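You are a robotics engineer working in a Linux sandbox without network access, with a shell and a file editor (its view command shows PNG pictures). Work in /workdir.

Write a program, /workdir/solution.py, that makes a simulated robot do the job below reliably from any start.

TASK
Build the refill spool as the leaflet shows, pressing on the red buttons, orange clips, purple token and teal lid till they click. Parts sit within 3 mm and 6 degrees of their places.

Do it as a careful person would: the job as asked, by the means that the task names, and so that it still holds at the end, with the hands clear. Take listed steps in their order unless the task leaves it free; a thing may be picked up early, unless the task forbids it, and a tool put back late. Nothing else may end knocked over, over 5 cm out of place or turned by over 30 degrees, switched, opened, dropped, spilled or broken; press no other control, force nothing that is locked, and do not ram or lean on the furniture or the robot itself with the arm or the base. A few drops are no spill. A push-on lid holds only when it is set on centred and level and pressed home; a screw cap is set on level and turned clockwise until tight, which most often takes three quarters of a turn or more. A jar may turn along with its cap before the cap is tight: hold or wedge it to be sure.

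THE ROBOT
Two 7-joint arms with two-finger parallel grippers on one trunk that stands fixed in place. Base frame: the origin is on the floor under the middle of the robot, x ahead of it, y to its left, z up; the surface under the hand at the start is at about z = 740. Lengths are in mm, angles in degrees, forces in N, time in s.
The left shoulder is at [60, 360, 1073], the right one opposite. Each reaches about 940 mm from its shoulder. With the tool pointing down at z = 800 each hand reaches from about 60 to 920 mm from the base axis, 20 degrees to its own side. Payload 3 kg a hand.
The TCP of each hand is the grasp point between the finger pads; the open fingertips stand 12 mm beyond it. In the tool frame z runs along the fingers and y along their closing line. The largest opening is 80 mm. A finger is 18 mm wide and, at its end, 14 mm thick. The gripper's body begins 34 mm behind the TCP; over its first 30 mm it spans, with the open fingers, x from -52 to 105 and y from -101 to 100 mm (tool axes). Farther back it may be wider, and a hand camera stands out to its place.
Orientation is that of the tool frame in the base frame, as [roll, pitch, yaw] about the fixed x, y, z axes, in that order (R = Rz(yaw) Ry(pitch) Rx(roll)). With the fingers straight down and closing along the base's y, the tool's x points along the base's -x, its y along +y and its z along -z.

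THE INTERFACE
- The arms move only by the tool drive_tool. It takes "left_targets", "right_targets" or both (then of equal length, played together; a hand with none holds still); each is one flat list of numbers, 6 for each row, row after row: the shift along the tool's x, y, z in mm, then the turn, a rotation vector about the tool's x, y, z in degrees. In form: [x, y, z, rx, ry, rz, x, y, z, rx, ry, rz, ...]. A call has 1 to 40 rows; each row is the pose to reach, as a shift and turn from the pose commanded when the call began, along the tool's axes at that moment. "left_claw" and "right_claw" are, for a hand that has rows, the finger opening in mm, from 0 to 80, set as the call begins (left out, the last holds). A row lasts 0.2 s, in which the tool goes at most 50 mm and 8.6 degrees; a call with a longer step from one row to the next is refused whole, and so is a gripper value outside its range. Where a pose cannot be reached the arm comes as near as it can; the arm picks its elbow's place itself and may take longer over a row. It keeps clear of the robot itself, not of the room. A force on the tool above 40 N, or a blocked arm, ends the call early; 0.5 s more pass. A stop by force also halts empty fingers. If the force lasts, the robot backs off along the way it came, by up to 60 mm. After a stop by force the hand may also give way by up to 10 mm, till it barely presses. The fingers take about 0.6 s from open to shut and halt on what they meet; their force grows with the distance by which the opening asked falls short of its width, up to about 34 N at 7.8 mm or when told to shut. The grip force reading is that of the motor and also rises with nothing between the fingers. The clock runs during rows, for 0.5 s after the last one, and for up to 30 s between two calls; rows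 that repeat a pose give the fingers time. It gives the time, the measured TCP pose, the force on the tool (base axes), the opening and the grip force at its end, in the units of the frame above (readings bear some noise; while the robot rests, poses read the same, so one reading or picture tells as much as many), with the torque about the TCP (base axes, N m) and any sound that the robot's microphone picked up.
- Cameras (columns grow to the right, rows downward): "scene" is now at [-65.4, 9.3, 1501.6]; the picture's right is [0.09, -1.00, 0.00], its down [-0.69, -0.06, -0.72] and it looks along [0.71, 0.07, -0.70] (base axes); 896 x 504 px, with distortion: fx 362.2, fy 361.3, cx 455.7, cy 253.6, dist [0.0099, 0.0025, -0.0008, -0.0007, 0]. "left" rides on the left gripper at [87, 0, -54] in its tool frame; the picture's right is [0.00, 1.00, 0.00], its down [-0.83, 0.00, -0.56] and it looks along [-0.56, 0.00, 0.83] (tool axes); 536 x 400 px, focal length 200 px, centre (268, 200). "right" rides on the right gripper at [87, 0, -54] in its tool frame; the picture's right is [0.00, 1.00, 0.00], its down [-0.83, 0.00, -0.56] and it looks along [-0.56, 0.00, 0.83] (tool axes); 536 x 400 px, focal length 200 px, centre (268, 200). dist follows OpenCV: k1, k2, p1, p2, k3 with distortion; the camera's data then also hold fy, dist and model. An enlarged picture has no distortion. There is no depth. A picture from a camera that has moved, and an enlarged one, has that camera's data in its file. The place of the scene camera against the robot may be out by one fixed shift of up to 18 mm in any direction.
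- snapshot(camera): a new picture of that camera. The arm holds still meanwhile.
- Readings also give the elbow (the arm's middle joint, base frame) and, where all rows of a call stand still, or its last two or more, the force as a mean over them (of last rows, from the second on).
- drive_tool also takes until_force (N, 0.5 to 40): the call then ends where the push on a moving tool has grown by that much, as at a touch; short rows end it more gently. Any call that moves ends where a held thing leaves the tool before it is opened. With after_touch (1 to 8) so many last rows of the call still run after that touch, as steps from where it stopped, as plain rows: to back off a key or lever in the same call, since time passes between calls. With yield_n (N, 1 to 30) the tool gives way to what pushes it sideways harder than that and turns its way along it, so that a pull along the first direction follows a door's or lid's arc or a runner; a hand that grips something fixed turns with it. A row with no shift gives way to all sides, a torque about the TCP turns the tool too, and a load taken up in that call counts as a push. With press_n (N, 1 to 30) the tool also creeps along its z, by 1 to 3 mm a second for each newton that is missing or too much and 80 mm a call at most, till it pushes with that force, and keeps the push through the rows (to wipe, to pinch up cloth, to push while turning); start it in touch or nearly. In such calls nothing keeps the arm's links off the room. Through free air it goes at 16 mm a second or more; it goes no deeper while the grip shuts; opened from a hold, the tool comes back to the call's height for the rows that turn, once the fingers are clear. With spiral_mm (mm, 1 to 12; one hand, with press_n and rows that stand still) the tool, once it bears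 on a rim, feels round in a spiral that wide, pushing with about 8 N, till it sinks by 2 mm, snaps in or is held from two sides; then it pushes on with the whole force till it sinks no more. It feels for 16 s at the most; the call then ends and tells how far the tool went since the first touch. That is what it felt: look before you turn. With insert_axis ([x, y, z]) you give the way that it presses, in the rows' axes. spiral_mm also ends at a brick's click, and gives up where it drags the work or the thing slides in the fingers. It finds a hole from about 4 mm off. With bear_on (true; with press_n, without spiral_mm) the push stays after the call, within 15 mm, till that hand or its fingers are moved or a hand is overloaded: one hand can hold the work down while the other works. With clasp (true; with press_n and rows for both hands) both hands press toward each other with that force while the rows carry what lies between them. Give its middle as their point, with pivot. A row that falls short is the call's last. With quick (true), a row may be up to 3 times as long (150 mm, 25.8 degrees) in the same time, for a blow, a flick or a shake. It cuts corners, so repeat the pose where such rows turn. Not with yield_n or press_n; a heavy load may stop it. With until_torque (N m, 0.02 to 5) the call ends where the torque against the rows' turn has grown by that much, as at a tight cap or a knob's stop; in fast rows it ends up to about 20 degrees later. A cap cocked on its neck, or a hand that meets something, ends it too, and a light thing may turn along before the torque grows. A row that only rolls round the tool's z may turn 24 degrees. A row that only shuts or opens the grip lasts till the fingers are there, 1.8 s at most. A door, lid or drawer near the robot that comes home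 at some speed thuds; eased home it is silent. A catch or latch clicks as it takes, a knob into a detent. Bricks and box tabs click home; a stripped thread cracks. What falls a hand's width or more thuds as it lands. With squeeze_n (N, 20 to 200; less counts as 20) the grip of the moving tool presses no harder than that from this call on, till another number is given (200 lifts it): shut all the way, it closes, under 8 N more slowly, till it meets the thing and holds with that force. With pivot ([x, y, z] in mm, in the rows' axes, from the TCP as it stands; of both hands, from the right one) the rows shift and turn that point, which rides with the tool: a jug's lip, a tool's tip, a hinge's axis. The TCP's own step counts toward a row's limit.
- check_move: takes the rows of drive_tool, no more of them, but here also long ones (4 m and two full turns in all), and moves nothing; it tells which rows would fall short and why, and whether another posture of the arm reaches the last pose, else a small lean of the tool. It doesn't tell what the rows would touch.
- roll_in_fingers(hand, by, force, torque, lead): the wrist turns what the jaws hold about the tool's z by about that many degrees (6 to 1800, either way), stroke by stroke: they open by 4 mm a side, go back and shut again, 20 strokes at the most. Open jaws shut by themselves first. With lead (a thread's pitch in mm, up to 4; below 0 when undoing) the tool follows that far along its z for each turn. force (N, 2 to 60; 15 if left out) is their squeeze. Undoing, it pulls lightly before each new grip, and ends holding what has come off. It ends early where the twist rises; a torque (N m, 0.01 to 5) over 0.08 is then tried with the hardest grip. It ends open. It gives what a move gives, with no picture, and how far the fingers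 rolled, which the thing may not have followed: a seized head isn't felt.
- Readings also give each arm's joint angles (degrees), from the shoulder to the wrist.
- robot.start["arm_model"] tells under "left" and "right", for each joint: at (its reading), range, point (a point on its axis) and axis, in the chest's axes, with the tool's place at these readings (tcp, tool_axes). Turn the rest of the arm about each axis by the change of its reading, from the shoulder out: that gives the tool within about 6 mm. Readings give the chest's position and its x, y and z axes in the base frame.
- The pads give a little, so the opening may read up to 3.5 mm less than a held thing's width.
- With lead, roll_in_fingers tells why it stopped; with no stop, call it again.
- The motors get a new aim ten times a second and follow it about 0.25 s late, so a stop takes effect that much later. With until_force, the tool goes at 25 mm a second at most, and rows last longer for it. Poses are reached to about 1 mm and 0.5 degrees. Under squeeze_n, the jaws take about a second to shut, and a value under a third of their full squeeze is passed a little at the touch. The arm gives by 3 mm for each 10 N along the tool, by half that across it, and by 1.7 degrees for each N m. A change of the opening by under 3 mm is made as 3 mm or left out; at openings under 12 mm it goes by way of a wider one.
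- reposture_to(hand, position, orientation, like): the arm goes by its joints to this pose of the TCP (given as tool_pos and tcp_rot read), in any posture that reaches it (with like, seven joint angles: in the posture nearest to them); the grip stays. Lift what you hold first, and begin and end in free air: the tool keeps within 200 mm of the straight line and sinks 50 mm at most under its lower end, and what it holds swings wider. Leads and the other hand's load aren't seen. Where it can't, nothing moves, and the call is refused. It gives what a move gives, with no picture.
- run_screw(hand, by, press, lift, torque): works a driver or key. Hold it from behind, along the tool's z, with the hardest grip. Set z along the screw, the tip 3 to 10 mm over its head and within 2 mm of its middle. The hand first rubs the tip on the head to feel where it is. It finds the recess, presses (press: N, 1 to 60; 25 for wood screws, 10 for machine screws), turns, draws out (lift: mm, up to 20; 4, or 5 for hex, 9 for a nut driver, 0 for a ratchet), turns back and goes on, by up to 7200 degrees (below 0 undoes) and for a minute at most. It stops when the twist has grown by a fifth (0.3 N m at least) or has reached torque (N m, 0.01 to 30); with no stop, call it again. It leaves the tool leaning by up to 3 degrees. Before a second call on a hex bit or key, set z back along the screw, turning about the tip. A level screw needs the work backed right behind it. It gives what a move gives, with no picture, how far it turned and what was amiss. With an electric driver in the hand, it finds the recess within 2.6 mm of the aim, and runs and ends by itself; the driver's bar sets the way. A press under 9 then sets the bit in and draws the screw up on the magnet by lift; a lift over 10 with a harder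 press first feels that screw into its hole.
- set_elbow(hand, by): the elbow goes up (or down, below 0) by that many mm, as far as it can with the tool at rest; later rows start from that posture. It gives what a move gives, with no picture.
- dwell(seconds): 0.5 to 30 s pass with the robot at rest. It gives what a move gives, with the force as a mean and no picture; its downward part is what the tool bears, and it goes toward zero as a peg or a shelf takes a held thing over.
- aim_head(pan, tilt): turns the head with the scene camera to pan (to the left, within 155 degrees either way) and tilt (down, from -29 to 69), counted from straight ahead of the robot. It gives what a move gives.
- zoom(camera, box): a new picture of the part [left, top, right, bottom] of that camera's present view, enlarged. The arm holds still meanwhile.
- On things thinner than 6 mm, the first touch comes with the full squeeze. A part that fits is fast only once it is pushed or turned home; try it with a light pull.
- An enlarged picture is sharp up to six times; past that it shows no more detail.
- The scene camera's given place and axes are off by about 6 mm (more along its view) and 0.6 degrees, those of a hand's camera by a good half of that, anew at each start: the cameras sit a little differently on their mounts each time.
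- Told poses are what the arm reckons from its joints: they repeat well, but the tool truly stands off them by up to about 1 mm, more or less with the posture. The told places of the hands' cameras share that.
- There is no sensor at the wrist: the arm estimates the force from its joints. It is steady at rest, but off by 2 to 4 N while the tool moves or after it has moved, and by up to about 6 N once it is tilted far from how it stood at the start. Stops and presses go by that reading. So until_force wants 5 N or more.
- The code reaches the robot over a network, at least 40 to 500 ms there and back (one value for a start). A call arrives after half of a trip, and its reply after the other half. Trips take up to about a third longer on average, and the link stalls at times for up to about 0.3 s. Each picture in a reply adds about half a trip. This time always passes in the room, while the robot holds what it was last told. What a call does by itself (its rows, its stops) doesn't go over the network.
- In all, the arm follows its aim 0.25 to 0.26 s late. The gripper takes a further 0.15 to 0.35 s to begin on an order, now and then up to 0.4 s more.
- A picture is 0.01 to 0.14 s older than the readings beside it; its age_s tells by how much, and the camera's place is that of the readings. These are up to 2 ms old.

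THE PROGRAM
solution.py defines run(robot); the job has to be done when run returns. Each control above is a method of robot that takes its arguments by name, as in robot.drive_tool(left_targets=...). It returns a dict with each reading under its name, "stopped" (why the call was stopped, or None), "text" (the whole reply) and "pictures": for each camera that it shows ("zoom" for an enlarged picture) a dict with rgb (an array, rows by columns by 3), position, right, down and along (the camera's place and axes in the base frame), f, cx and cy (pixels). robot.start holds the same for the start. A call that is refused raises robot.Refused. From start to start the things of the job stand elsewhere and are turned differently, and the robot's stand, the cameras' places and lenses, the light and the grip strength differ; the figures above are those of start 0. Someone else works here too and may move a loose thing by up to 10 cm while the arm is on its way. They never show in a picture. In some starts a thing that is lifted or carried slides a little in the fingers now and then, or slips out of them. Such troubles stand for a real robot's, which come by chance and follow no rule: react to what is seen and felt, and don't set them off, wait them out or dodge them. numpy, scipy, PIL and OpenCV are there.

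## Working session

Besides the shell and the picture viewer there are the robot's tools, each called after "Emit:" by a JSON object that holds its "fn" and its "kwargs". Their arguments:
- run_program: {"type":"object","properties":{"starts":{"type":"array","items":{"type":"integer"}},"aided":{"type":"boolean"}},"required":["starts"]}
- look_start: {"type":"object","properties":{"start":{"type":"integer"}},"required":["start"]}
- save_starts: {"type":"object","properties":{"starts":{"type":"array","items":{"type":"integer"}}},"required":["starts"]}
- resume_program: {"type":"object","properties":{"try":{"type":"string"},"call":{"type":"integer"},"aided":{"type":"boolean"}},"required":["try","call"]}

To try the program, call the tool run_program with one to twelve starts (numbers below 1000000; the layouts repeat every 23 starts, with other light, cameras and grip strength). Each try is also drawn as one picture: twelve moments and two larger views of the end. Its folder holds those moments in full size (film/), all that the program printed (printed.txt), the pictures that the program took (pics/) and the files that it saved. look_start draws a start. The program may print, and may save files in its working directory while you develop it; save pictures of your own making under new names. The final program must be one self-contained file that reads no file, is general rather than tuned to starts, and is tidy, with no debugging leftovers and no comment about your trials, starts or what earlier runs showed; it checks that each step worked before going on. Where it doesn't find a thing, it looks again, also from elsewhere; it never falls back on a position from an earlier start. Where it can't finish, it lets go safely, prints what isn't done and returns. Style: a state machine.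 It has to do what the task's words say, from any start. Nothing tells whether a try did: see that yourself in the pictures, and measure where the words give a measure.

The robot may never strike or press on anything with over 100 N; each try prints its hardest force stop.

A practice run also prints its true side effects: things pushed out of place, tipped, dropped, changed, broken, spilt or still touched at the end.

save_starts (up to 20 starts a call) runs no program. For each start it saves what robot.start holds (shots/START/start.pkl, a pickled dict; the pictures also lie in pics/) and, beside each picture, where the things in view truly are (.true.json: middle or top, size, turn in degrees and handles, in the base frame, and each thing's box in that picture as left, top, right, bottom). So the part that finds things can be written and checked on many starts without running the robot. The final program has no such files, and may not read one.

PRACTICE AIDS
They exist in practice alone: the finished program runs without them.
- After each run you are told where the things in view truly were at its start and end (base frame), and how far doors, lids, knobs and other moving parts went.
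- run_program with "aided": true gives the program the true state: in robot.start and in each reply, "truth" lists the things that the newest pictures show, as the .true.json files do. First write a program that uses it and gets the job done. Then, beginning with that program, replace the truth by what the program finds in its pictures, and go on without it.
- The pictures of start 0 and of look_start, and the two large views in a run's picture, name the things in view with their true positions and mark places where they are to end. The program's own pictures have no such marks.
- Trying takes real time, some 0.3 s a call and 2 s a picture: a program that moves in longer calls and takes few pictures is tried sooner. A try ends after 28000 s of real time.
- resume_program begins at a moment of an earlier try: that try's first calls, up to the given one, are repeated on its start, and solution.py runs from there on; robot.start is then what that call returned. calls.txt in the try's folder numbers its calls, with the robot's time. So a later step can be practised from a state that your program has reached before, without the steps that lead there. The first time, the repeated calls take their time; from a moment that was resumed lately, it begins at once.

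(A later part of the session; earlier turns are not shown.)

Emit:
{"fn": "run_program", "kwargs": {"starts": [12,13,14,15,16,17,18,19,20,21,22,35]}}

```text
start 12: the program ran to its end; ended at 1192 s after 672 calls; force stops 0; side effects: none; picture: runs/037_start12/film.png
truly, at the start (base frame, mm): post flange middle [800.0, 103.0, 771.0], turned -95.0 degrees; hub stave middle [618.0, 126.0, 763.0], turned -113.0 degrees; hub stave middle [652.0, 281.0, 763.0], turned -111.0 degrees; hub stave middle [645.0, 366.0, 763.0], turned -61.0 degrees; hub stave middle [617.0, 429.0, 763.0], turned -89.0 degrees; refill coil middle [844.0, 315.0, 762.0], turned -107.0 degrees; collar flange middle [770.0, -127.0, 748.0], turned -101.0 degrees; drier sleeve middle [768.0, 481.0, 771.0], turned -54.0 degrees; lock button middle [584.0, 50.0, 746.0], turned -63.0 degrees; lock button middle [584.0, -21.0, 746.0], turned -77.0 degrees; lock button middle [624.0, 57.0, 746.0], turned -78.0 degrees; lock button middle [639.0, -79.0, 746.0], turned -65.0 degrees; vented lid middle [839.0, -317.0, 746.0], turned -79.0 degrees; strand clip middle [611.0, -147.0, 746.0], turned -90.0 degrees; strand clip middle [628.0, -243.0, 746.0], turned -84.0 degrees; colour token middle [734.0, -294.0, 745.0], turned -56.0 degrees
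truly, at the end (base frame, mm): post flange middle [707.0, 56.0, 771.0], turned -66.0 degrees; hub stave middle [692.0, 90.0, 767.0], turned 113.0 degrees; hub stave middle [674.0, 41.0, 767.0], turned -156.0 degrees; hub stave middle [742.0, 71.0, 767.0], turned 24.0 degrees; hub stave middle [722.0, 23.0, 767.0], turned -67.0 degrees; refill coil middle [707.0, 57.0, 766.0], turned -66.0 degrees; collar flange middle [706.0, 57.0, 798.0], turned -66.0 degrees; drier sleeve middle [707.0, 57.0, 785.0], turned -73.0 degrees; lock button middle [744.0, 73.0, 801.0], turned -24.0 degrees; lock button middle [671.0, 40.0, 801.0], turned -98.0 degrees; lock button middle [691.0, 93.0, 801.0], turned -84.0 degrees; lock button middle [723.0, 20.0, 801.0], turned -41.0 degrees; vented lid middle [707.0, 57.0, 819.0], turned -66.0 degrees; strand clip middle [677.0, 123.0, 801.0], turned -68.0 degrees; strand clip middle [736.0, -10.0, 801.0], turned -67.0 degrees; colour token middle [642.0, 28.0, 800.0], turned -47.0 degrees
Setback: the refill coil has been moved
Setback: the drier sleeve does not go into its place

start 13: the program ran to its end; ended at 1049 s after 654 calls; force stops 0; side effects: none; picture: runs/037_start13/film.png
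truly, at the start (base frame, mm): post flange middle [812.0, 92.0, 771.0], turned -97.0 degrees; hub stave middle [660.0, 220.0, 763.0], turned -64.0 degrees; hub stave middle [623.0, 304.0, 763.0], turned -62.0 degrees; hub stave middle [637.0, 368.0, 763.0], turned -77.0 degrees; hub stave middle [652.0, 424.0, 763.0], turned -96.0 degrees; refill coil middle [794.0, 292.0, 762.0], turned -93.0 degrees; collar flange middle [850.0, -124.0, 748.0], turned -88.0 degrees; drier sleeve middle [734.0, 500.0, 771.0], turned -118.0 degrees; silica gel cartridge middle [906.0, 433.0, 766.0], turned -121.0 degrees; lock button middle [645.0, 52.0, 746.0], turned -105.0 degrees; lock button middle [686.0, -54.0, 746.0], turned -60.0 degrees; lock button middle [695.0, -111.0, 746.0], turned -61.0 degrees; lock button middle [638.0, -8.0, 746.0], turned -69.0 degrees; vented lid middle [929.0, -291.0, 746.0], turned -68.0 degrees; strand clip middle [672.0, -160.0, 746.0], turned -97.0 degrees; strand clip middle [675.0, -277.0, 746.0], turned -90.0 degrees
truly, at the end (base frame, mm): post flange middle [693.0, 76.0, 771.0], turned -66.0 degrees; hub stave middle [678.0, 110.0, 767.0], turned 114.0 degrees; hub stave middle [727.0, 91.0, 767.0], turned 24.0 degrees; hub stave middle [660.0, 61.0, 767.0], turned -156.0 degrees; hub stave middle [708.0, 42.0, 767.0], turned -65.0 degrees; refill coil middle [692.0, 76.0, 766.0], turned -66.0 degrees; collar flange middle [693.0, 76.0, 798.0], turned -66.0 degrees; drier sleeve middle [694.0, 76.0, 785.0], turned -125.0 degrees; silica gel cartridge middle [695.0, 75.0, 785.0], turned -116.0 degrees; lock button middle [729.0, 92.0, 801.0], turned -173.0 degrees; lock button middle [709.0, 39.0, 801.0], turned -52.0 degrees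; lock button middle [656.0, 59.0, 801.0], turned -82.0 degrees; lock button middle [676.0, 112.0, 801.0], turned -45.0 degrees; vented lid middle [694.0, 76.0, 819.0], turned -66.0 degrees; strand clip middle [723.0, 9.0, 801.0], turned -67.0 degrees; strand clip middle [664.0, 143.0, 801.0], turned -65.0 degrees
Setback: a part has slipped out of the left hand

start 14: the program ran to its end; ended at 961 s after 588 calls; force stops 0; side effects: none; picture: runs/037_start14/film.png
truly, at the start (base frame, mm): post flange middle [766.0, 87.0, 771.0], turned -109.0 degrees; hub stave middle [654.0, 245.0, 763.0], turned -63.0 degrees; hub stave middle [628.0, 318.0, 763.0], turned -98.0 degrees; hub stave middle [624.0, 371.0, 763.0], turned -78.0 degrees; hub stave middle [614.0, 455.0, 763.0], turned -53.0 degrees; refill coil middle [784.0, 316.0, 762.0], turned -84.0 degrees; collar flange middle [779.0, -142.0, 748.0], turned -90.0 degrees; drier sleeve middle [717.0, 462.0, 771.0], turned -63.0 degrees; silica gel cartridge middle [876.0, 463.0, 766.0], turned -58.0 degrees; lock button middle [608.0, 132.0, 746.0], turned -106.0 degrees; lock button middle [616.0, 63.0, 746.0], turned -92.0 degrees; lock button middle [606.0, -11.0, 746.0], turned -57.0 degrees; lock button middle [583.0, -131.0, 746.0], turned -55.0 degrees; vented lid middle [818.0, -326.0, 746.0], turned -101.0 degrees; strand clip middle [681.0, -259.0, 746.0], turned -95.0 degrees; strand clip middle [625.0, -303.0, 746.0], turned -121.0 degrees
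truly, at the end (base frame, mm): post flange middle [712.0, 30.0, 771.0], turned -79.0 degrees; hub stave middle [748.0, 36.0, 767.0], turned 12.0 degrees; hub stave middle [676.0, 22.0, 767.0], turned -169.0 degrees; hub stave middle [720.0, -7.0, 767.0], turned -79.0 degrees; hub stave middle [705.0, 66.0, 767.0], turned 100.0 degrees; refill coil middle [711.0, 28.0, 766.0], turned -79.0 degrees; collar flange middle [712.0, 30.0, 798.0], turned -79.0 degrees; drier sleeve middle [712.0, 31.0, 785.0], turned -67.0 degrees; lock button middle [673.0, 22.0, 801.0], turned 161.0 degrees; lock button middle [704.0, 69.0, 801.0], turned -111.0 degrees; lock button middle [751.0, 37.0, 801.0], turned -107.0 degrees; lock button middle [720.0, -10.0, 801.0], turned -59.0 degrees; vented lid middle [712.0, 31.0, 819.0], turned -79.0 degrees; strand clip middle [726.0, -41.0, 801.0], turned -79.0 degrees; strand clip middle [699.0, 102.0, 801.0], turned -78.0 degrees; colour token middle [644.0, 17.0, 800.0], turned -70.0 degrees

start 15: the program ran to its end; ended at 992 s after 541 calls; force stops 0; side effects: none; picture: runs/037_start15/film.png
truly, at the start (base frame, mm): post flange middle [789.0, 89.0, 771.0], turned -79.0 degrees; hub stave middle [613.0, 245.0, 763.0], turned -81.0 degrees; hub stave middle [599.0, 314.0, 763.0], turned -74.0 degrees; hub stave middle [750.0, 449.0, 763.0], turned -67.0 degrees; hub stave middle [638.0, 449.0, 763.0], turned -50.0 degrees; refill coil middle [796.0, 317.0, 762.0], turned -79.0 degrees; collar flange middle [798.0, -132.0, 748.0], turned -83.0 degrees; drier sleeve middle [711.0, 520.0, 771.0], turned -87.0 degrees; silica gel cartridge middle [863.0, 457.0, 766.0], turned -106.0 degrees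; lock button middle [603.0, 145.0, 746.0], turned -101.0 degrees; lock button middle [584.0, 99.0, 746.0], turned -69.0 degrees; lock button middle [584.0, -51.0, 746.0], turned -104.0 degrees; lock button middle [668.0, -152.0, 746.0], turned -118.0 degrees; vented lid middle [872.0, -312.0, 746.0], turned -103.0 degrees; strand clip middle [621.0, -219.0, 746.0], turned -112.0 degrees; strand clip middle [719.0, -331.0, 746.0], turned -101.0 degrees
truly, at the end (base frame, mm): post flange middle [724.0, 42.0, 771.0], turned -64.0 degrees; hub stave middle [691.0, 25.0, 767.0], turned -155.0 degrees; hub stave middle [741.0, 8.0, 767.0], turned -63.0 degrees; hub stave middle [708.0, 75.0, 767.0], turned 116.0 degrees; hub stave middle [757.0, 58.0, 767.0], turned 27.0 degrees; refill coil middle [724.0, 41.0, 766.0], turned -63.0 degrees; collar flange middle [725.0, 42.0, 798.0], turned -64.0 degrees; drier sleeve middle [725.0, 42.0, 785.0], turned -91.0 degrees; lock button middle [707.0, 77.0, 801.0], turned -104.0 degrees; lock button middle [760.0, 60.0, 801.0], turned -162.0 degrees; lock button middle [742.0, 6.0, 801.0], turned -62.0 degrees; lock button middle [689.0, 24.0, 801.0], turned -120.0 degrees; vented lid middle [725.0, 42.0, 819.0], turned -125.0 degrees; strand clip middle [756.0, -24.0, 801.0], turned -60.0 degrees; strand clip middle [693.0, 108.0, 801.0], turned -64.0 degrees; colour token middle [661.0, 12.0, 800.0], turned -69.0 degrees

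start 16: the program ran to its end; ended at 931 s after 600 calls; force stops 0; side effects: none; picture: runs/037_start16/film.png
truly, at the start (base frame, mm): post flange middle [827.0, 122.0, 771.0], turned -100.0 degrees; hub stave middle [670.0, 113.0, 763.0], turned -106.0 degrees; hub stave middle [683.0, 279.0, 763.0], turned -55.0 degrees; hub stave middle [712.0, 376.0, 763.0], turned -102.0 degrees; hub stave middle [709.0, 463.0, 763.0], turned -80.0 degrees; refill coil middle [854.0, 334.0, 762.0], turned -75.0 degrees; collar flange middle [818.0, -146.0, 748.0], turned -87.0 degrees; drier sleeve middle [804.0, 504.0, 771.0], turned -106.0 degrees; silica gel cartridge middle [897.0, 491.0, 766.0], turned -76.0 degrees; lock button middle [616.0, 127.0, 746.0], turned -82.0 degrees; lock button middle [702.0, -22.0, 746.0], turned -77.0 degrees; lock button middle [582.0, -27.0, 746.0], turned -70.0 degrees; lock button middle [676.0, -117.0, 746.0], turned -60.0 degrees; vented lid middle [781.0, -344.0, 746.0], turned -82.0 degrees; strand clip middle [686.0, -276.0, 746.0], turned -118.0 degrees; strand clip middle [617.0, -150.0, 746.0], turned -97.0 degrees
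truly, at the end (base frame, mm): post flange middle [726.0, 36.0, 771.0], turned -69.0 degrees; hub stave middle [713.0, 71.0, 767.0], turned 110.0 degrees; hub stave middle [761.0, 49.0, 767.0], turned 20.0 degrees; hub stave middle [691.0, 24.0, 767.0], turned -159.0 degrees; hub stave middle [739.0, 2.0, 767.0], turned -70.0 degrees; refill coil middle [726.0, 36.0, 766.0], turned -70.0 degrees; collar flange middle [726.0, 36.0, 798.0], turned -68.0 degrees; drier sleeve middle [727.0, 36.0, 785.0], turned -99.0 degrees; silica gel cartridge middle [726.0, 36.0, 784.0], turned -86.0 degrees; lock button middle [740.0, -1.0, 801.0], turned -76.0 degrees; lock button middle [763.0, 51.0, 801.0], turned -104.0 degrees; lock button middle [712.0, 74.0, 801.0], turned -138.0 degrees; lock button middle [689.0, 22.0, 801.0], turned -82.0 degrees; vented lid middle [727.0, 36.0, 819.0], turned -68.0 degrees; strand clip middle [753.0, -31.0, 801.0], turned -69.0 degrees; strand clip middle [699.0, 104.0, 801.0], turned -70.0 degrees
Setback: the lock button has been moved

start 17: the program ran to its end; ended at 1054 s after 563 calls; force stops 1, the hardest at 40 N; side effects: none; picture: runs/037_start17/film.png
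truly, at the start (base frame, mm): post flange middle [771.0, 137.0, 771.0], turned -89.0 degrees; hub stave middle [604.0, 199.0, 763.0], turned -89.0 degrees; hub stave middle [668.0, 260.0, 763.0], turned -93.0 degrees; hub stave middle [621.0, 329.0, 763.0], turned -80.0 degrees; hub stave middle [629.0, 389.0, 763.0], turned -76.0 degrees; refill coil middle [857.0, 339.0, 762.0], turned -102.0 degrees; collar flange middle [746.0, -81.0, 748.0], turned -91.0 degrees; drier sleeve middle [757.0, 527.0, 771.0], turned -58.0 degrees; silica gel cartridge middle [936.0, 485.0, 766.0], turned -121.0 degrees; lock button middle [590.0, 158.0, 746.0], turned -77.0 degrees; lock button middle [588.0, -16.0, 746.0], turned -71.0 degrees; lock button middle [581.0, -79.0, 746.0], turned -66.0 degrees; lock button middle [586.0, -141.0, 746.0], turned -64.0 degrees; vented lid middle [838.0, -324.0, 746.0], turned -114.0 degrees; strand clip middle [709.0, -260.0, 746.0], turned -83.0 degrees; strand clip middle [693.0, -295.0, 746.0], turned -55.0 degrees
truly, at the end (base frame, mm): post flange middle [681.0, 106.0, 771.0], turned -60.0 degrees; hub stave middle [700.0, 75.0, 767.0], turned -61.0 degrees; hub stave middle [649.0, 88.0, 767.0], turned -150.0 degrees; hub stave middle [713.0, 125.0, 767.0], turned 31.0 degrees; hub stave middle [663.0, 139.0, 767.0], turned 121.0 degrees; refill coil middle [682.0, 107.0, 766.0], turned -150.0 degrees; collar flange middle [680.0, 106.0, 798.0], turned -60.0 degrees; drier sleeve middle [680.0, 106.0, 785.0], turned -56.0 degrees; silica gel cartridge middle [680.0, 105.0, 784.0], turned -120.0 degrees; lock button middle [661.0, 141.0, 801.0], turned -76.0 degrees; lock button middle [715.0, 126.0, 801.0], turned -118.0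 degrees; lock button middle [701.0, 72.0, 801.0], turned -66.0 degrees; lock button middle [646.0, 86.0, 801.0], turned -64.0 degrees; vented lid middle [680.0, 106.0, 819.0], turned -120.0 degrees; strand clip middle [717.0, 42.0, 801.0], turned -61.0 degrees; strand clip middle [644.0, 169.0, 801.0], turned -59.0 degrees

start 18: the program ran to its end; ended at 832 s after 525 calls; force stops 0; side effects: none; picture: runs/037_start18/film.png
truly, at the start (base frame, mm): post flange middle [770.0, 93.0, 771.0], turned -66.0 degrees; hub stave middle [595.0, 147.0, 763.0], turned -88.0 degrees; hub stave middle [609.0, 240.0, 763.0], turned -118.0 degrees; hub stave middle [598.0, 295.0, 763.0], turned -90.0 degrees; hub stave middle [647.0, 395.0, 763.0], turned -87.0 degrees; refill coil middle [800.0, 339.0, 762.0], turned -87.0 degrees; collar flange middle [827.0, -148.0, 748.0], turned -91.0 degrees; drier sleeve middle [751.0, 478.0, 771.0], turned -108.0 degrees; silica gel cartridge middle [861.0, 477.0, 766.0], turned -116.0 degrees; lock button middle [673.0, -66.0, 746.0], turned -103.0 degrees; lock button middle [589.0, -15.0, 746.0], turned -126.0 degrees; lock button middle [711.0, -158.0, 746.0], turned -78.0 degrees; lock button middle [635.0, -133.0, 746.0], turned -116.0 degrees; vented lid middle [818.0, -326.0, 746.0], turned -73.0 degrees; strand clip middle [641.0, -187.0, 746.0], turned -71.0 degrees; strand clip middle [675.0, -244.0, 746.0], turned -102.0 degrees
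truly, at the end (base frame, mm): post flange middle [706.0, 53.0, 771.0], turned -67.0 degrees; hub stave middle [740.0, 67.0, 767.0], turned 23.0 degrees; hub stave middle [672.0, 39.0, 767.0], turned -157.0 degrees; hub stave middle [692.0, 87.0, 767.0], turned 113.0 degrees; hub stave middle [720.0, 19.0, 767.0], turned -68.0 degrees; refill coil middle [706.0, 54.0, 766.0], turned -67.0 degrees; collar flange middle [706.0, 53.0, 798.0], turned -68.0 degrees; drier sleeve middle [706.0, 53.0, 785.0], turned -117.0 degrees; silica gel cartridge middle [707.0, 53.0, 785.0], turned -140.0 degrees; lock button middle [721.0, 16.0, 801.0], turned -80.0 degrees; lock button middle [742.0, 69.0, 801.0], turned -103.0 degrees; lock button middle [669.0, 38.0, 801.0], turned -87.0 degrees; lock button middle [690.0, 90.0, 801.0], turned -123.0 degrees; vented lid middle [706.0, 53.0, 819.0], turned -68.0 degrees; strand clip middle [733.0, -14.0, 801.0], turned -65.0 degrees; strand clip middle [678.0, 121.0, 801.0], turned -67.0 degrees

start 19: the program ran to its end; ended at 973 s after 609 calls; force stops 0; side effects: none; picture: runs/037_start19/film.png
truly, at the start (base frame, mm): post flange middle [819.0, 105.0, 771.0], turned -92.0 degrees; hub stave middle [599.0, 176.0, 763.0], turned -82.0 degrees; hub stave middle [613.0, 287.0, 763.0], turned -77.0 degrees; hub stave middle [623.0, 353.0, 763.0], turned -64.0 degrees; hub stave middle [617.0, 459.0, 763.0], turned -86.0 degrees; refill coil middle [774.0, 307.0, 762.0], turned -100.0 degrees; collar flange middle [751.0, -92.0, 748.0], turned -91.0 degrees; drier sleeve middle [766.0, 484.0, 771.0], turned -88.0 degrees; silica gel cartridge middle [842.0, 466.0, 766.0], turned -127.0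 degrees; lock button middle [624.0, 118.0, 746.0], turned -113.0 degrees; lock button middle [665.0, 64.0, 746.0], turned -84.0 degrees; lock button middle [595.0, 17.0, 746.0], turned -108.0 degrees; lock button middle [602.0, -85.0, 746.0], turned -114.0 degrees; vented lid middle [879.0, -289.0, 746.0], turned -54.0 degrees; strand clip middle [685.0, -250.0, 746.0], turned -91.0 degrees; strand clip middle [643.0, -313.0, 746.0], turned -70.0 degrees
truly, at the end (base frame, mm): post flange middle [693.0, 91.0, 771.0], turned -61.0 degrees; hub stave middle [711.0, 58.0, 767.0], turned -60.0 degrees; hub stave middle [675.0, 123.0, 767.0], turned 117.0 degrees; hub stave middle [725.0, 109.0, 767.0], turned 28.0 degrees; hub stave middle [661.0, 73.0, 767.0], turned -154.0 degrees; refill coil middle [692.0, 91.0, 766.0], turned -151.0 degrees; collar flange middle [694.0, 91.0, 798.0], turned -62.0 degrees; drier sleeve middle [694.0, 91.0, 785.0], turned -89.0 degrees; silica gel cartridge middle [695.0, 91.0, 784.0], turned -126.0 degrees; lock button middle [712.0, 56.0, 801.0], turned -115.0 degrees; lock button middle [658.0, 72.0, 801.0], turned -100.0 degrees; lock button middle [728.0, 110.0, 801.0], turned -94.0 degrees; lock button middle [674.0, 126.0, 801.0], turned -116.0 degrees; vented lid middle [694.0, 91.0, 819.0], turned -62.0 degrees; strand clip middle [729.0, 27.0, 801.0], turned -62.0 degrees; strand clip middle [659.0, 155.0, 801.0], turned -61.0 degrees
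Setback: a part has slipped out of the left hand
Setback: the silica gel cartridge has been moved

start 20: the program ran to its end; ended at 1012 s after 558 calls; force stops 0; side effects: none; picture: runs/037_start20/film.png
truly, at the start (base frame, mm): post flange middle [773.0, 86.0, 771.0], turned -84.0 degrees; hub stave middle [603.0, 229.0, 763.0], turned -90.0 degrees; hub stave middle [599.0, 297.0, 763.0], turned -72.0 degrees; hub stave middle [679.0, 310.0, 763.0], turned -52.0 degrees; hub stave middle [630.0, 430.0, 763.0], turned -102.0 degrees; refill coil middle [822.0, 313.0, 762.0], turned -72.0 degrees; collar flange middle [799.0, -134.0, 748.0], turned -98.0 degrees; drier sleeve middle [730.0, 499.0, 771.0], turned -93.0 degrees; silica gel cartridge middle [880.0, 504.0, 766.0], turned -117.0 degrees; lock button middle [586.0, 143.0, 746.0], turned -121.0 degrees; lock button middle [639.0, 22.0, 746.0], turned -113.0 degrees; lock button middle [604.0, 7.0, 746.0], turned -88.0 degrees; lock button middle [627.0, -161.0, 746.0], turned -103.0 degrees; vented lid middle [872.0, -289.0, 746.0], turned -93.0 degrees; strand clip middle [603.0, -226.0, 746.0], turned -74.0 degrees; strand clip middle [702.0, -317.0, 746.0], turned -126.0 degrees
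truly, at the end (base frame, mm): post flange middle [722.0, 46.0, 771.0], turned -51.0 degrees; hub stave middle [699.0, 75.0, 767.0], turned 129.0 degrees; hub stave middle [745.0, 17.0, 767.0], turned -51.0 degrees; hub stave middle [751.0, 69.0, 767.0], turned 39.0 degrees; hub stave middle [694.0, 23.0, 767.0], turned -141.0 degrees; refill coil middle [723.0, 46.0, 766.0], turned -52.0 degrees; collar flange middle [722.0, 46.0, 798.0], turned -52.0 degrees; drier sleeve middle [722.0, 46.0, 785.0], turned -113.0 degrees; silica gel cartridge middle [722.0, 46.0, 784.0], turned -125.0 degrees; lock button middle [697.0, 77.0, 801.0], turned -113.0 degrees; lock button middle [747.0, 15.0, 801.0], turned -129.0 degrees; lock button middle [753.0, 71.0, 801.0], turned -47.0 degrees; lock button middle [691.0, 21.0, 801.0], turned -108.0 degrees; vented lid middle [722.0, 46.0, 819.0], turned -113.0 degrees; strand clip middle [678.0, 104.0, 801.0], turned -52.0 degrees; strand clip middle [767.0, -12.0, 801.0], turned -51.0 degrees

start 21: the program ran to its end; ended at 815 s after 531 calls; force stops 0; side effects: none; picture: runs/037_start21/film.png
truly, at the start (base frame, mm): post flange middle [751.0, 90.0, 771.0], turned -74.0 degrees; hub stave middle [696.0, 258.0, 763.0], turned -97.0 degrees; hub stave middle [701.0, 304.0, 763.0], turned -97.0 degrees; hub stave middle [649.0, 359.0, 763.0], turned -97.0 degrees; hub stave middle [675.0, 423.0, 763.0], turned -60.0 degrees; refill coil middle [848.0, 330.0, 762.0], turned -68.0 degrees; collar flange middle [814.0, -149.0, 748.0], turned -90.0 degrees; drier sleeve middle [684.0, 497.0, 771.0], turned -109.0 degrees; silica gel cartridge middle [912.0, 510.0, 766.0], turned -92.0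 degrees; lock button middle [612.0, 122.0, 746.0], turned -127.0 degrees; lock button middle [606.0, 21.0, 746.0], turned -82.0 degrees; lock button middle [595.0, -76.0, 746.0], turned -101.0 degrees; lock button middle [627.0, -160.0, 746.0], turned -105.0 degrees; vented lid middle [800.0, -336.0, 746.0], turned -94.0 degrees; strand clip middle [694.0, -71.0, 746.0], turned -67.0 degrees; strand clip middle [761.0, -271.0, 746.0], turned -77.0 degrees
truly, at the end (base frame, mm): post flange middle [725.0, 60.0, 771.0], turned -74.0 degrees; hub stave middle [714.0, 95.0, 767.0], turned 106.0 degrees; hub stave middle [760.0, 70.0, 767.0], turned 16.0 degrees; hub stave middle [690.0, 49.0, 767.0], turned -164.0 degrees; hub stave middle [736.0, 25.0, 767.0], turned -74.0 degrees; refill coil middle [725.0, 60.0, 766.0], turned -73.0 degrees; collar flange middle [725.0, 60.0, 798.0], turned -74.0 degrees; drier sleeve middle [724.0, 60.0, 785.0], turned -109.0 degrees; silica gel cartridge middle [724.0, 60.0, 784.0], turned -92.0 degrees; lock button middle [736.0, 22.0, 801.0], turned -155.0 degrees; lock button middle [763.0, 72.0, 801.0], turned -66.0 degrees; lock button middle [714.0, 99.0, 801.0], turned -84.0 degrees; lock button middle [687.0, 49.0, 801.0], turned -120.0 degrees; vented lid middle [724.0, 60.0, 819.0], turned -73.0 degrees; strand clip middle [704.0, 130.0, 801.0], turned -74.0 degrees; strand clip middle [745.0, -10.0, 801.0], turned -75.0 degrees

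start 22: the program ran to its end; ended at 956 s after 597 calls; force stops 0; side effects: none; picture: runs/037_start22/film.png
truly, at the start (base frame, mm): post flange middle [806.0, 78.0, 771.0], turned -88.0 degrees; hub stave middle [643.0, 128.0, 763.0], turned -57.0 degrees; hub stave middle [614.0, 304.0, 763.0], turned -120.0 degrees; hub stave middle [602.0, 369.0, 763.0], turned -92.0 degrees; hub stave middle [602.0, 430.0, 763.0], turned -67.0 degrees; refill coil middle [835.0, 321.0, 762.0], turned -65.0 degrees; collar flange middle [771.0, -138.0, 748.0], turned -93.0 degrees; drier sleeve middle [846.0, 517.0, 771.0], turned -67.0 degrees; silica gel cartridge middle [934.0, 478.0, 766.0], turned -111.0 degrees; lock button middle [630.0, 65.0, 746.0], turned -87.0 degrees; lock button middle [680.0, 33.0, 746.0], turned -65.0 degrees; lock button middle [590.0, 4.0, 746.0], turned -90.0 degrees; lock button middle [602.0, -34.0, 746.0], turned -65.0 degrees; vented lid middle [821.0, -296.0, 746.0], turned -111.0 degrees; strand clip middle [608.0, -154.0, 746.0], turned -103.0 degrees; strand clip middle [639.0, -206.0, 746.0], turned -65.0 degrees
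truly, at the end (base frame, mm): post flange middle [724.0, 65.0, 771.0], turned -59.0 degrees; hub stave middle [756.0, 83.0, 767.0], turned 31.0 degrees; hub stave middle [692.0, 46.0, 767.0], turned -149.0 degrees; hub stave middle [705.0, 96.0, 767.0], turned 121.0 degrees; hub stave middle [743.0, 33.0, 767.0], turned -59.0 degrees; refill coil middle [724.0, 64.0, 766.0], turned -59.0 degrees; collar flange middle [724.0, 65.0, 798.0], turned -60.0 degrees; drier sleeve middle [723.0, 66.0, 785.0], turned -68.0 degrees; silica gel cartridge middle [723.0, 66.0, 784.0], turned -115.0 degrees; lock button middle [758.0, 85.0, 801.0], turned -86.0 degrees; lock button middle [703.0, 99.0, 801.0], turned -34.0 degrees; lock button middle [744.0, 30.0, 801.0], turned -29.0 degrees; lock button middle [689.0, 44.0, 801.0], turned -112.0 degrees; vented lid middle [723.0, 66.0, 819.0], turned -120.0 degrees; strand clip middle [687.0, 128.0, 801.0], turned -60.0 degrees; strand clip middle [761.0, 2.0, 801.0], turned -59.0 degrees
Setback: a part has slipped out of the left hand

start 35: the program ran to its end; ended at 1062 s after 647 calls; force stops 0; side effects: none; picture: runs/037_start35/film.png
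truly, at the start (base frame, mm): post flange middle [800.0, 103.0, 771.0], turned -95.0 degrees; hub stave middle [618.0, 126.0, 763.0], turned -113.0 degrees; hub stave middle [652.0, 281.0, 763.0], turned -111.0 degrees; hub stave middle [645.0, 366.0, 763.0], turned -61.0 degrees; hub stave middle [617.0, 429.0, 763.0], turned -89.0 degrees; refill coil middle [844.0, 315.0, 762.0], turned -107.0 degrees; collar flange middle [770.0, -127.0, 748.0], turned -101.0 degrees; drier sleeve middle [768.0, 481.0, 771.0], turned -54.0 degrees; silica gel cartridge middle [920.0, 496.0, 766.0], turned -58.0 degrees; lock button middle [584.0, 50.0, 746.0], turned -63.0 degrees; lock button middle [584.0, -21.0, 746.0], turned -77.0 degrees; lock button middle [624.0, 57.0, 746.0], turned -78.0 degrees; lock button middle [639.0, -79.0, 746.0], turned -65.0 degrees; vented lid middle [839.0, -317.0, 746.0], turned -79.0 degrees; strand clip middle [611.0, -147.0, 746.0], turned -90.0 degrees; strand clip middle [628.0, -243.0, 746.0], turned -84.0 degrees
truly, at the end (base frame, mm): post flange middle [728.0, 60.0, 771.0], turned -98.0 degrees; hub stave middle [733.0, 96.0, 767.0], turned 82.0 degrees; hub stave middle [692.0, 65.0, 767.0], turned 172.0 degrees; hub stave middle [765.0, 55.0, 767.0], turned -7.0 degrees; hub stave middle [724.0, 23.0, 767.0], turned -99.0 degrees; refill coil middle [729.0, 60.0, 766.0], turned -96.0 degrees; collar flange middle [728.0, 60.0, 798.0], turned -98.0 degrees; drier sleeve middle [728.0, 60.0, 785.0], turned -61.0 degrees; silica gel cartridge middle [728.0, 59.0, 784.0], turned -47.0 degrees; lock button middle [768.0, 55.0, 801.0], turned -40.0 degrees; lock button middle [688.0, 65.0, 801.0], turned -84.0 degrees;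 lock button middle [723.0, 20.0, 801.0], turned -102.0 degrees; lock button middle [733.0, 99.0, 801.0], turned -72.0 degrees; vented lid middle [728.0, 60.0, 819.0], turned -98.0 degrees; strand clip middle [718.0, -13.0, 801.0], turned -100.0 degrees; strand clip middle [739.0, 132.0, 801.0], turned -97.0 degrees
Setback: a part has slipped out of the left hand
```

```bash
cd /workdir && ls runs/037_start12 runs/037_start12/film; ls runs/037_start12/pics | tail -8; tail -12 runs/037_start12/calls.txt; cat runs/037_start12/printed.txt; cat dev/chk.py
```

```text
runs/037_start12:
calls.txt
film
film.png
pics
printed.txt
solution.py

runs/037_start12/film:
00_0s.png
01_46s.png
02_89s.png
03_148s.png
04_211s.png
05_292s.png
06_412s.png
07_565s.png
08_776s.png
09_918s.png
10_1074s.png
11_1192s.png
722_zoom.json
722_zoom.png
723_zoom.json
723_zoom.png
727_zoom.json
727_zoom.png
728_zoom.json
728_zoom.png
661 1176.2 s drive_tool
662 1177.7 s drive_tool
663 1180.3 s drive_tool
664 1181.8 s drive_tool
665 1183.5 s drive_tool
666 1184.9 s drive_tool
667 1185.1 s zoom
668 1185.5 s zoom
669 1187.0 s drive_tool
670 1191.5 s drive_tool
671 1191.7 s zoom
672 1191.9 s zoom
Setback: the refill coil has been moved
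Setback: the drier sleeve does not go into its place
import sys,re,glob,numpy as np
for d in sys.argv[1:]:
  for f in sorted(glob.glob(f'/workdir/runs/{d}*/log.txt')):
    st=''; out=[]
    for l in open(f):
        if l.startswith('=='): st=l.split()[1]
        m=re.match(r'\s+refine: (.*) q([\d.]+) \[(.*)\] d \[(.*)\]',l)
        if m and st=='check':
            dd=np.array(m.group(4).split(),float); n=m.group(1).split()[-1][:4]
            out.append(f" | {n} {float(m.group(2))*100:.0f} {np.hypot(dd[0],dd[1]):.1f}"+(f",{dd[3]:.1f}" if n in('stav','coil','flan','clip') else ''))
    print(f.split('/')[-2][4:],''.join(out))
```

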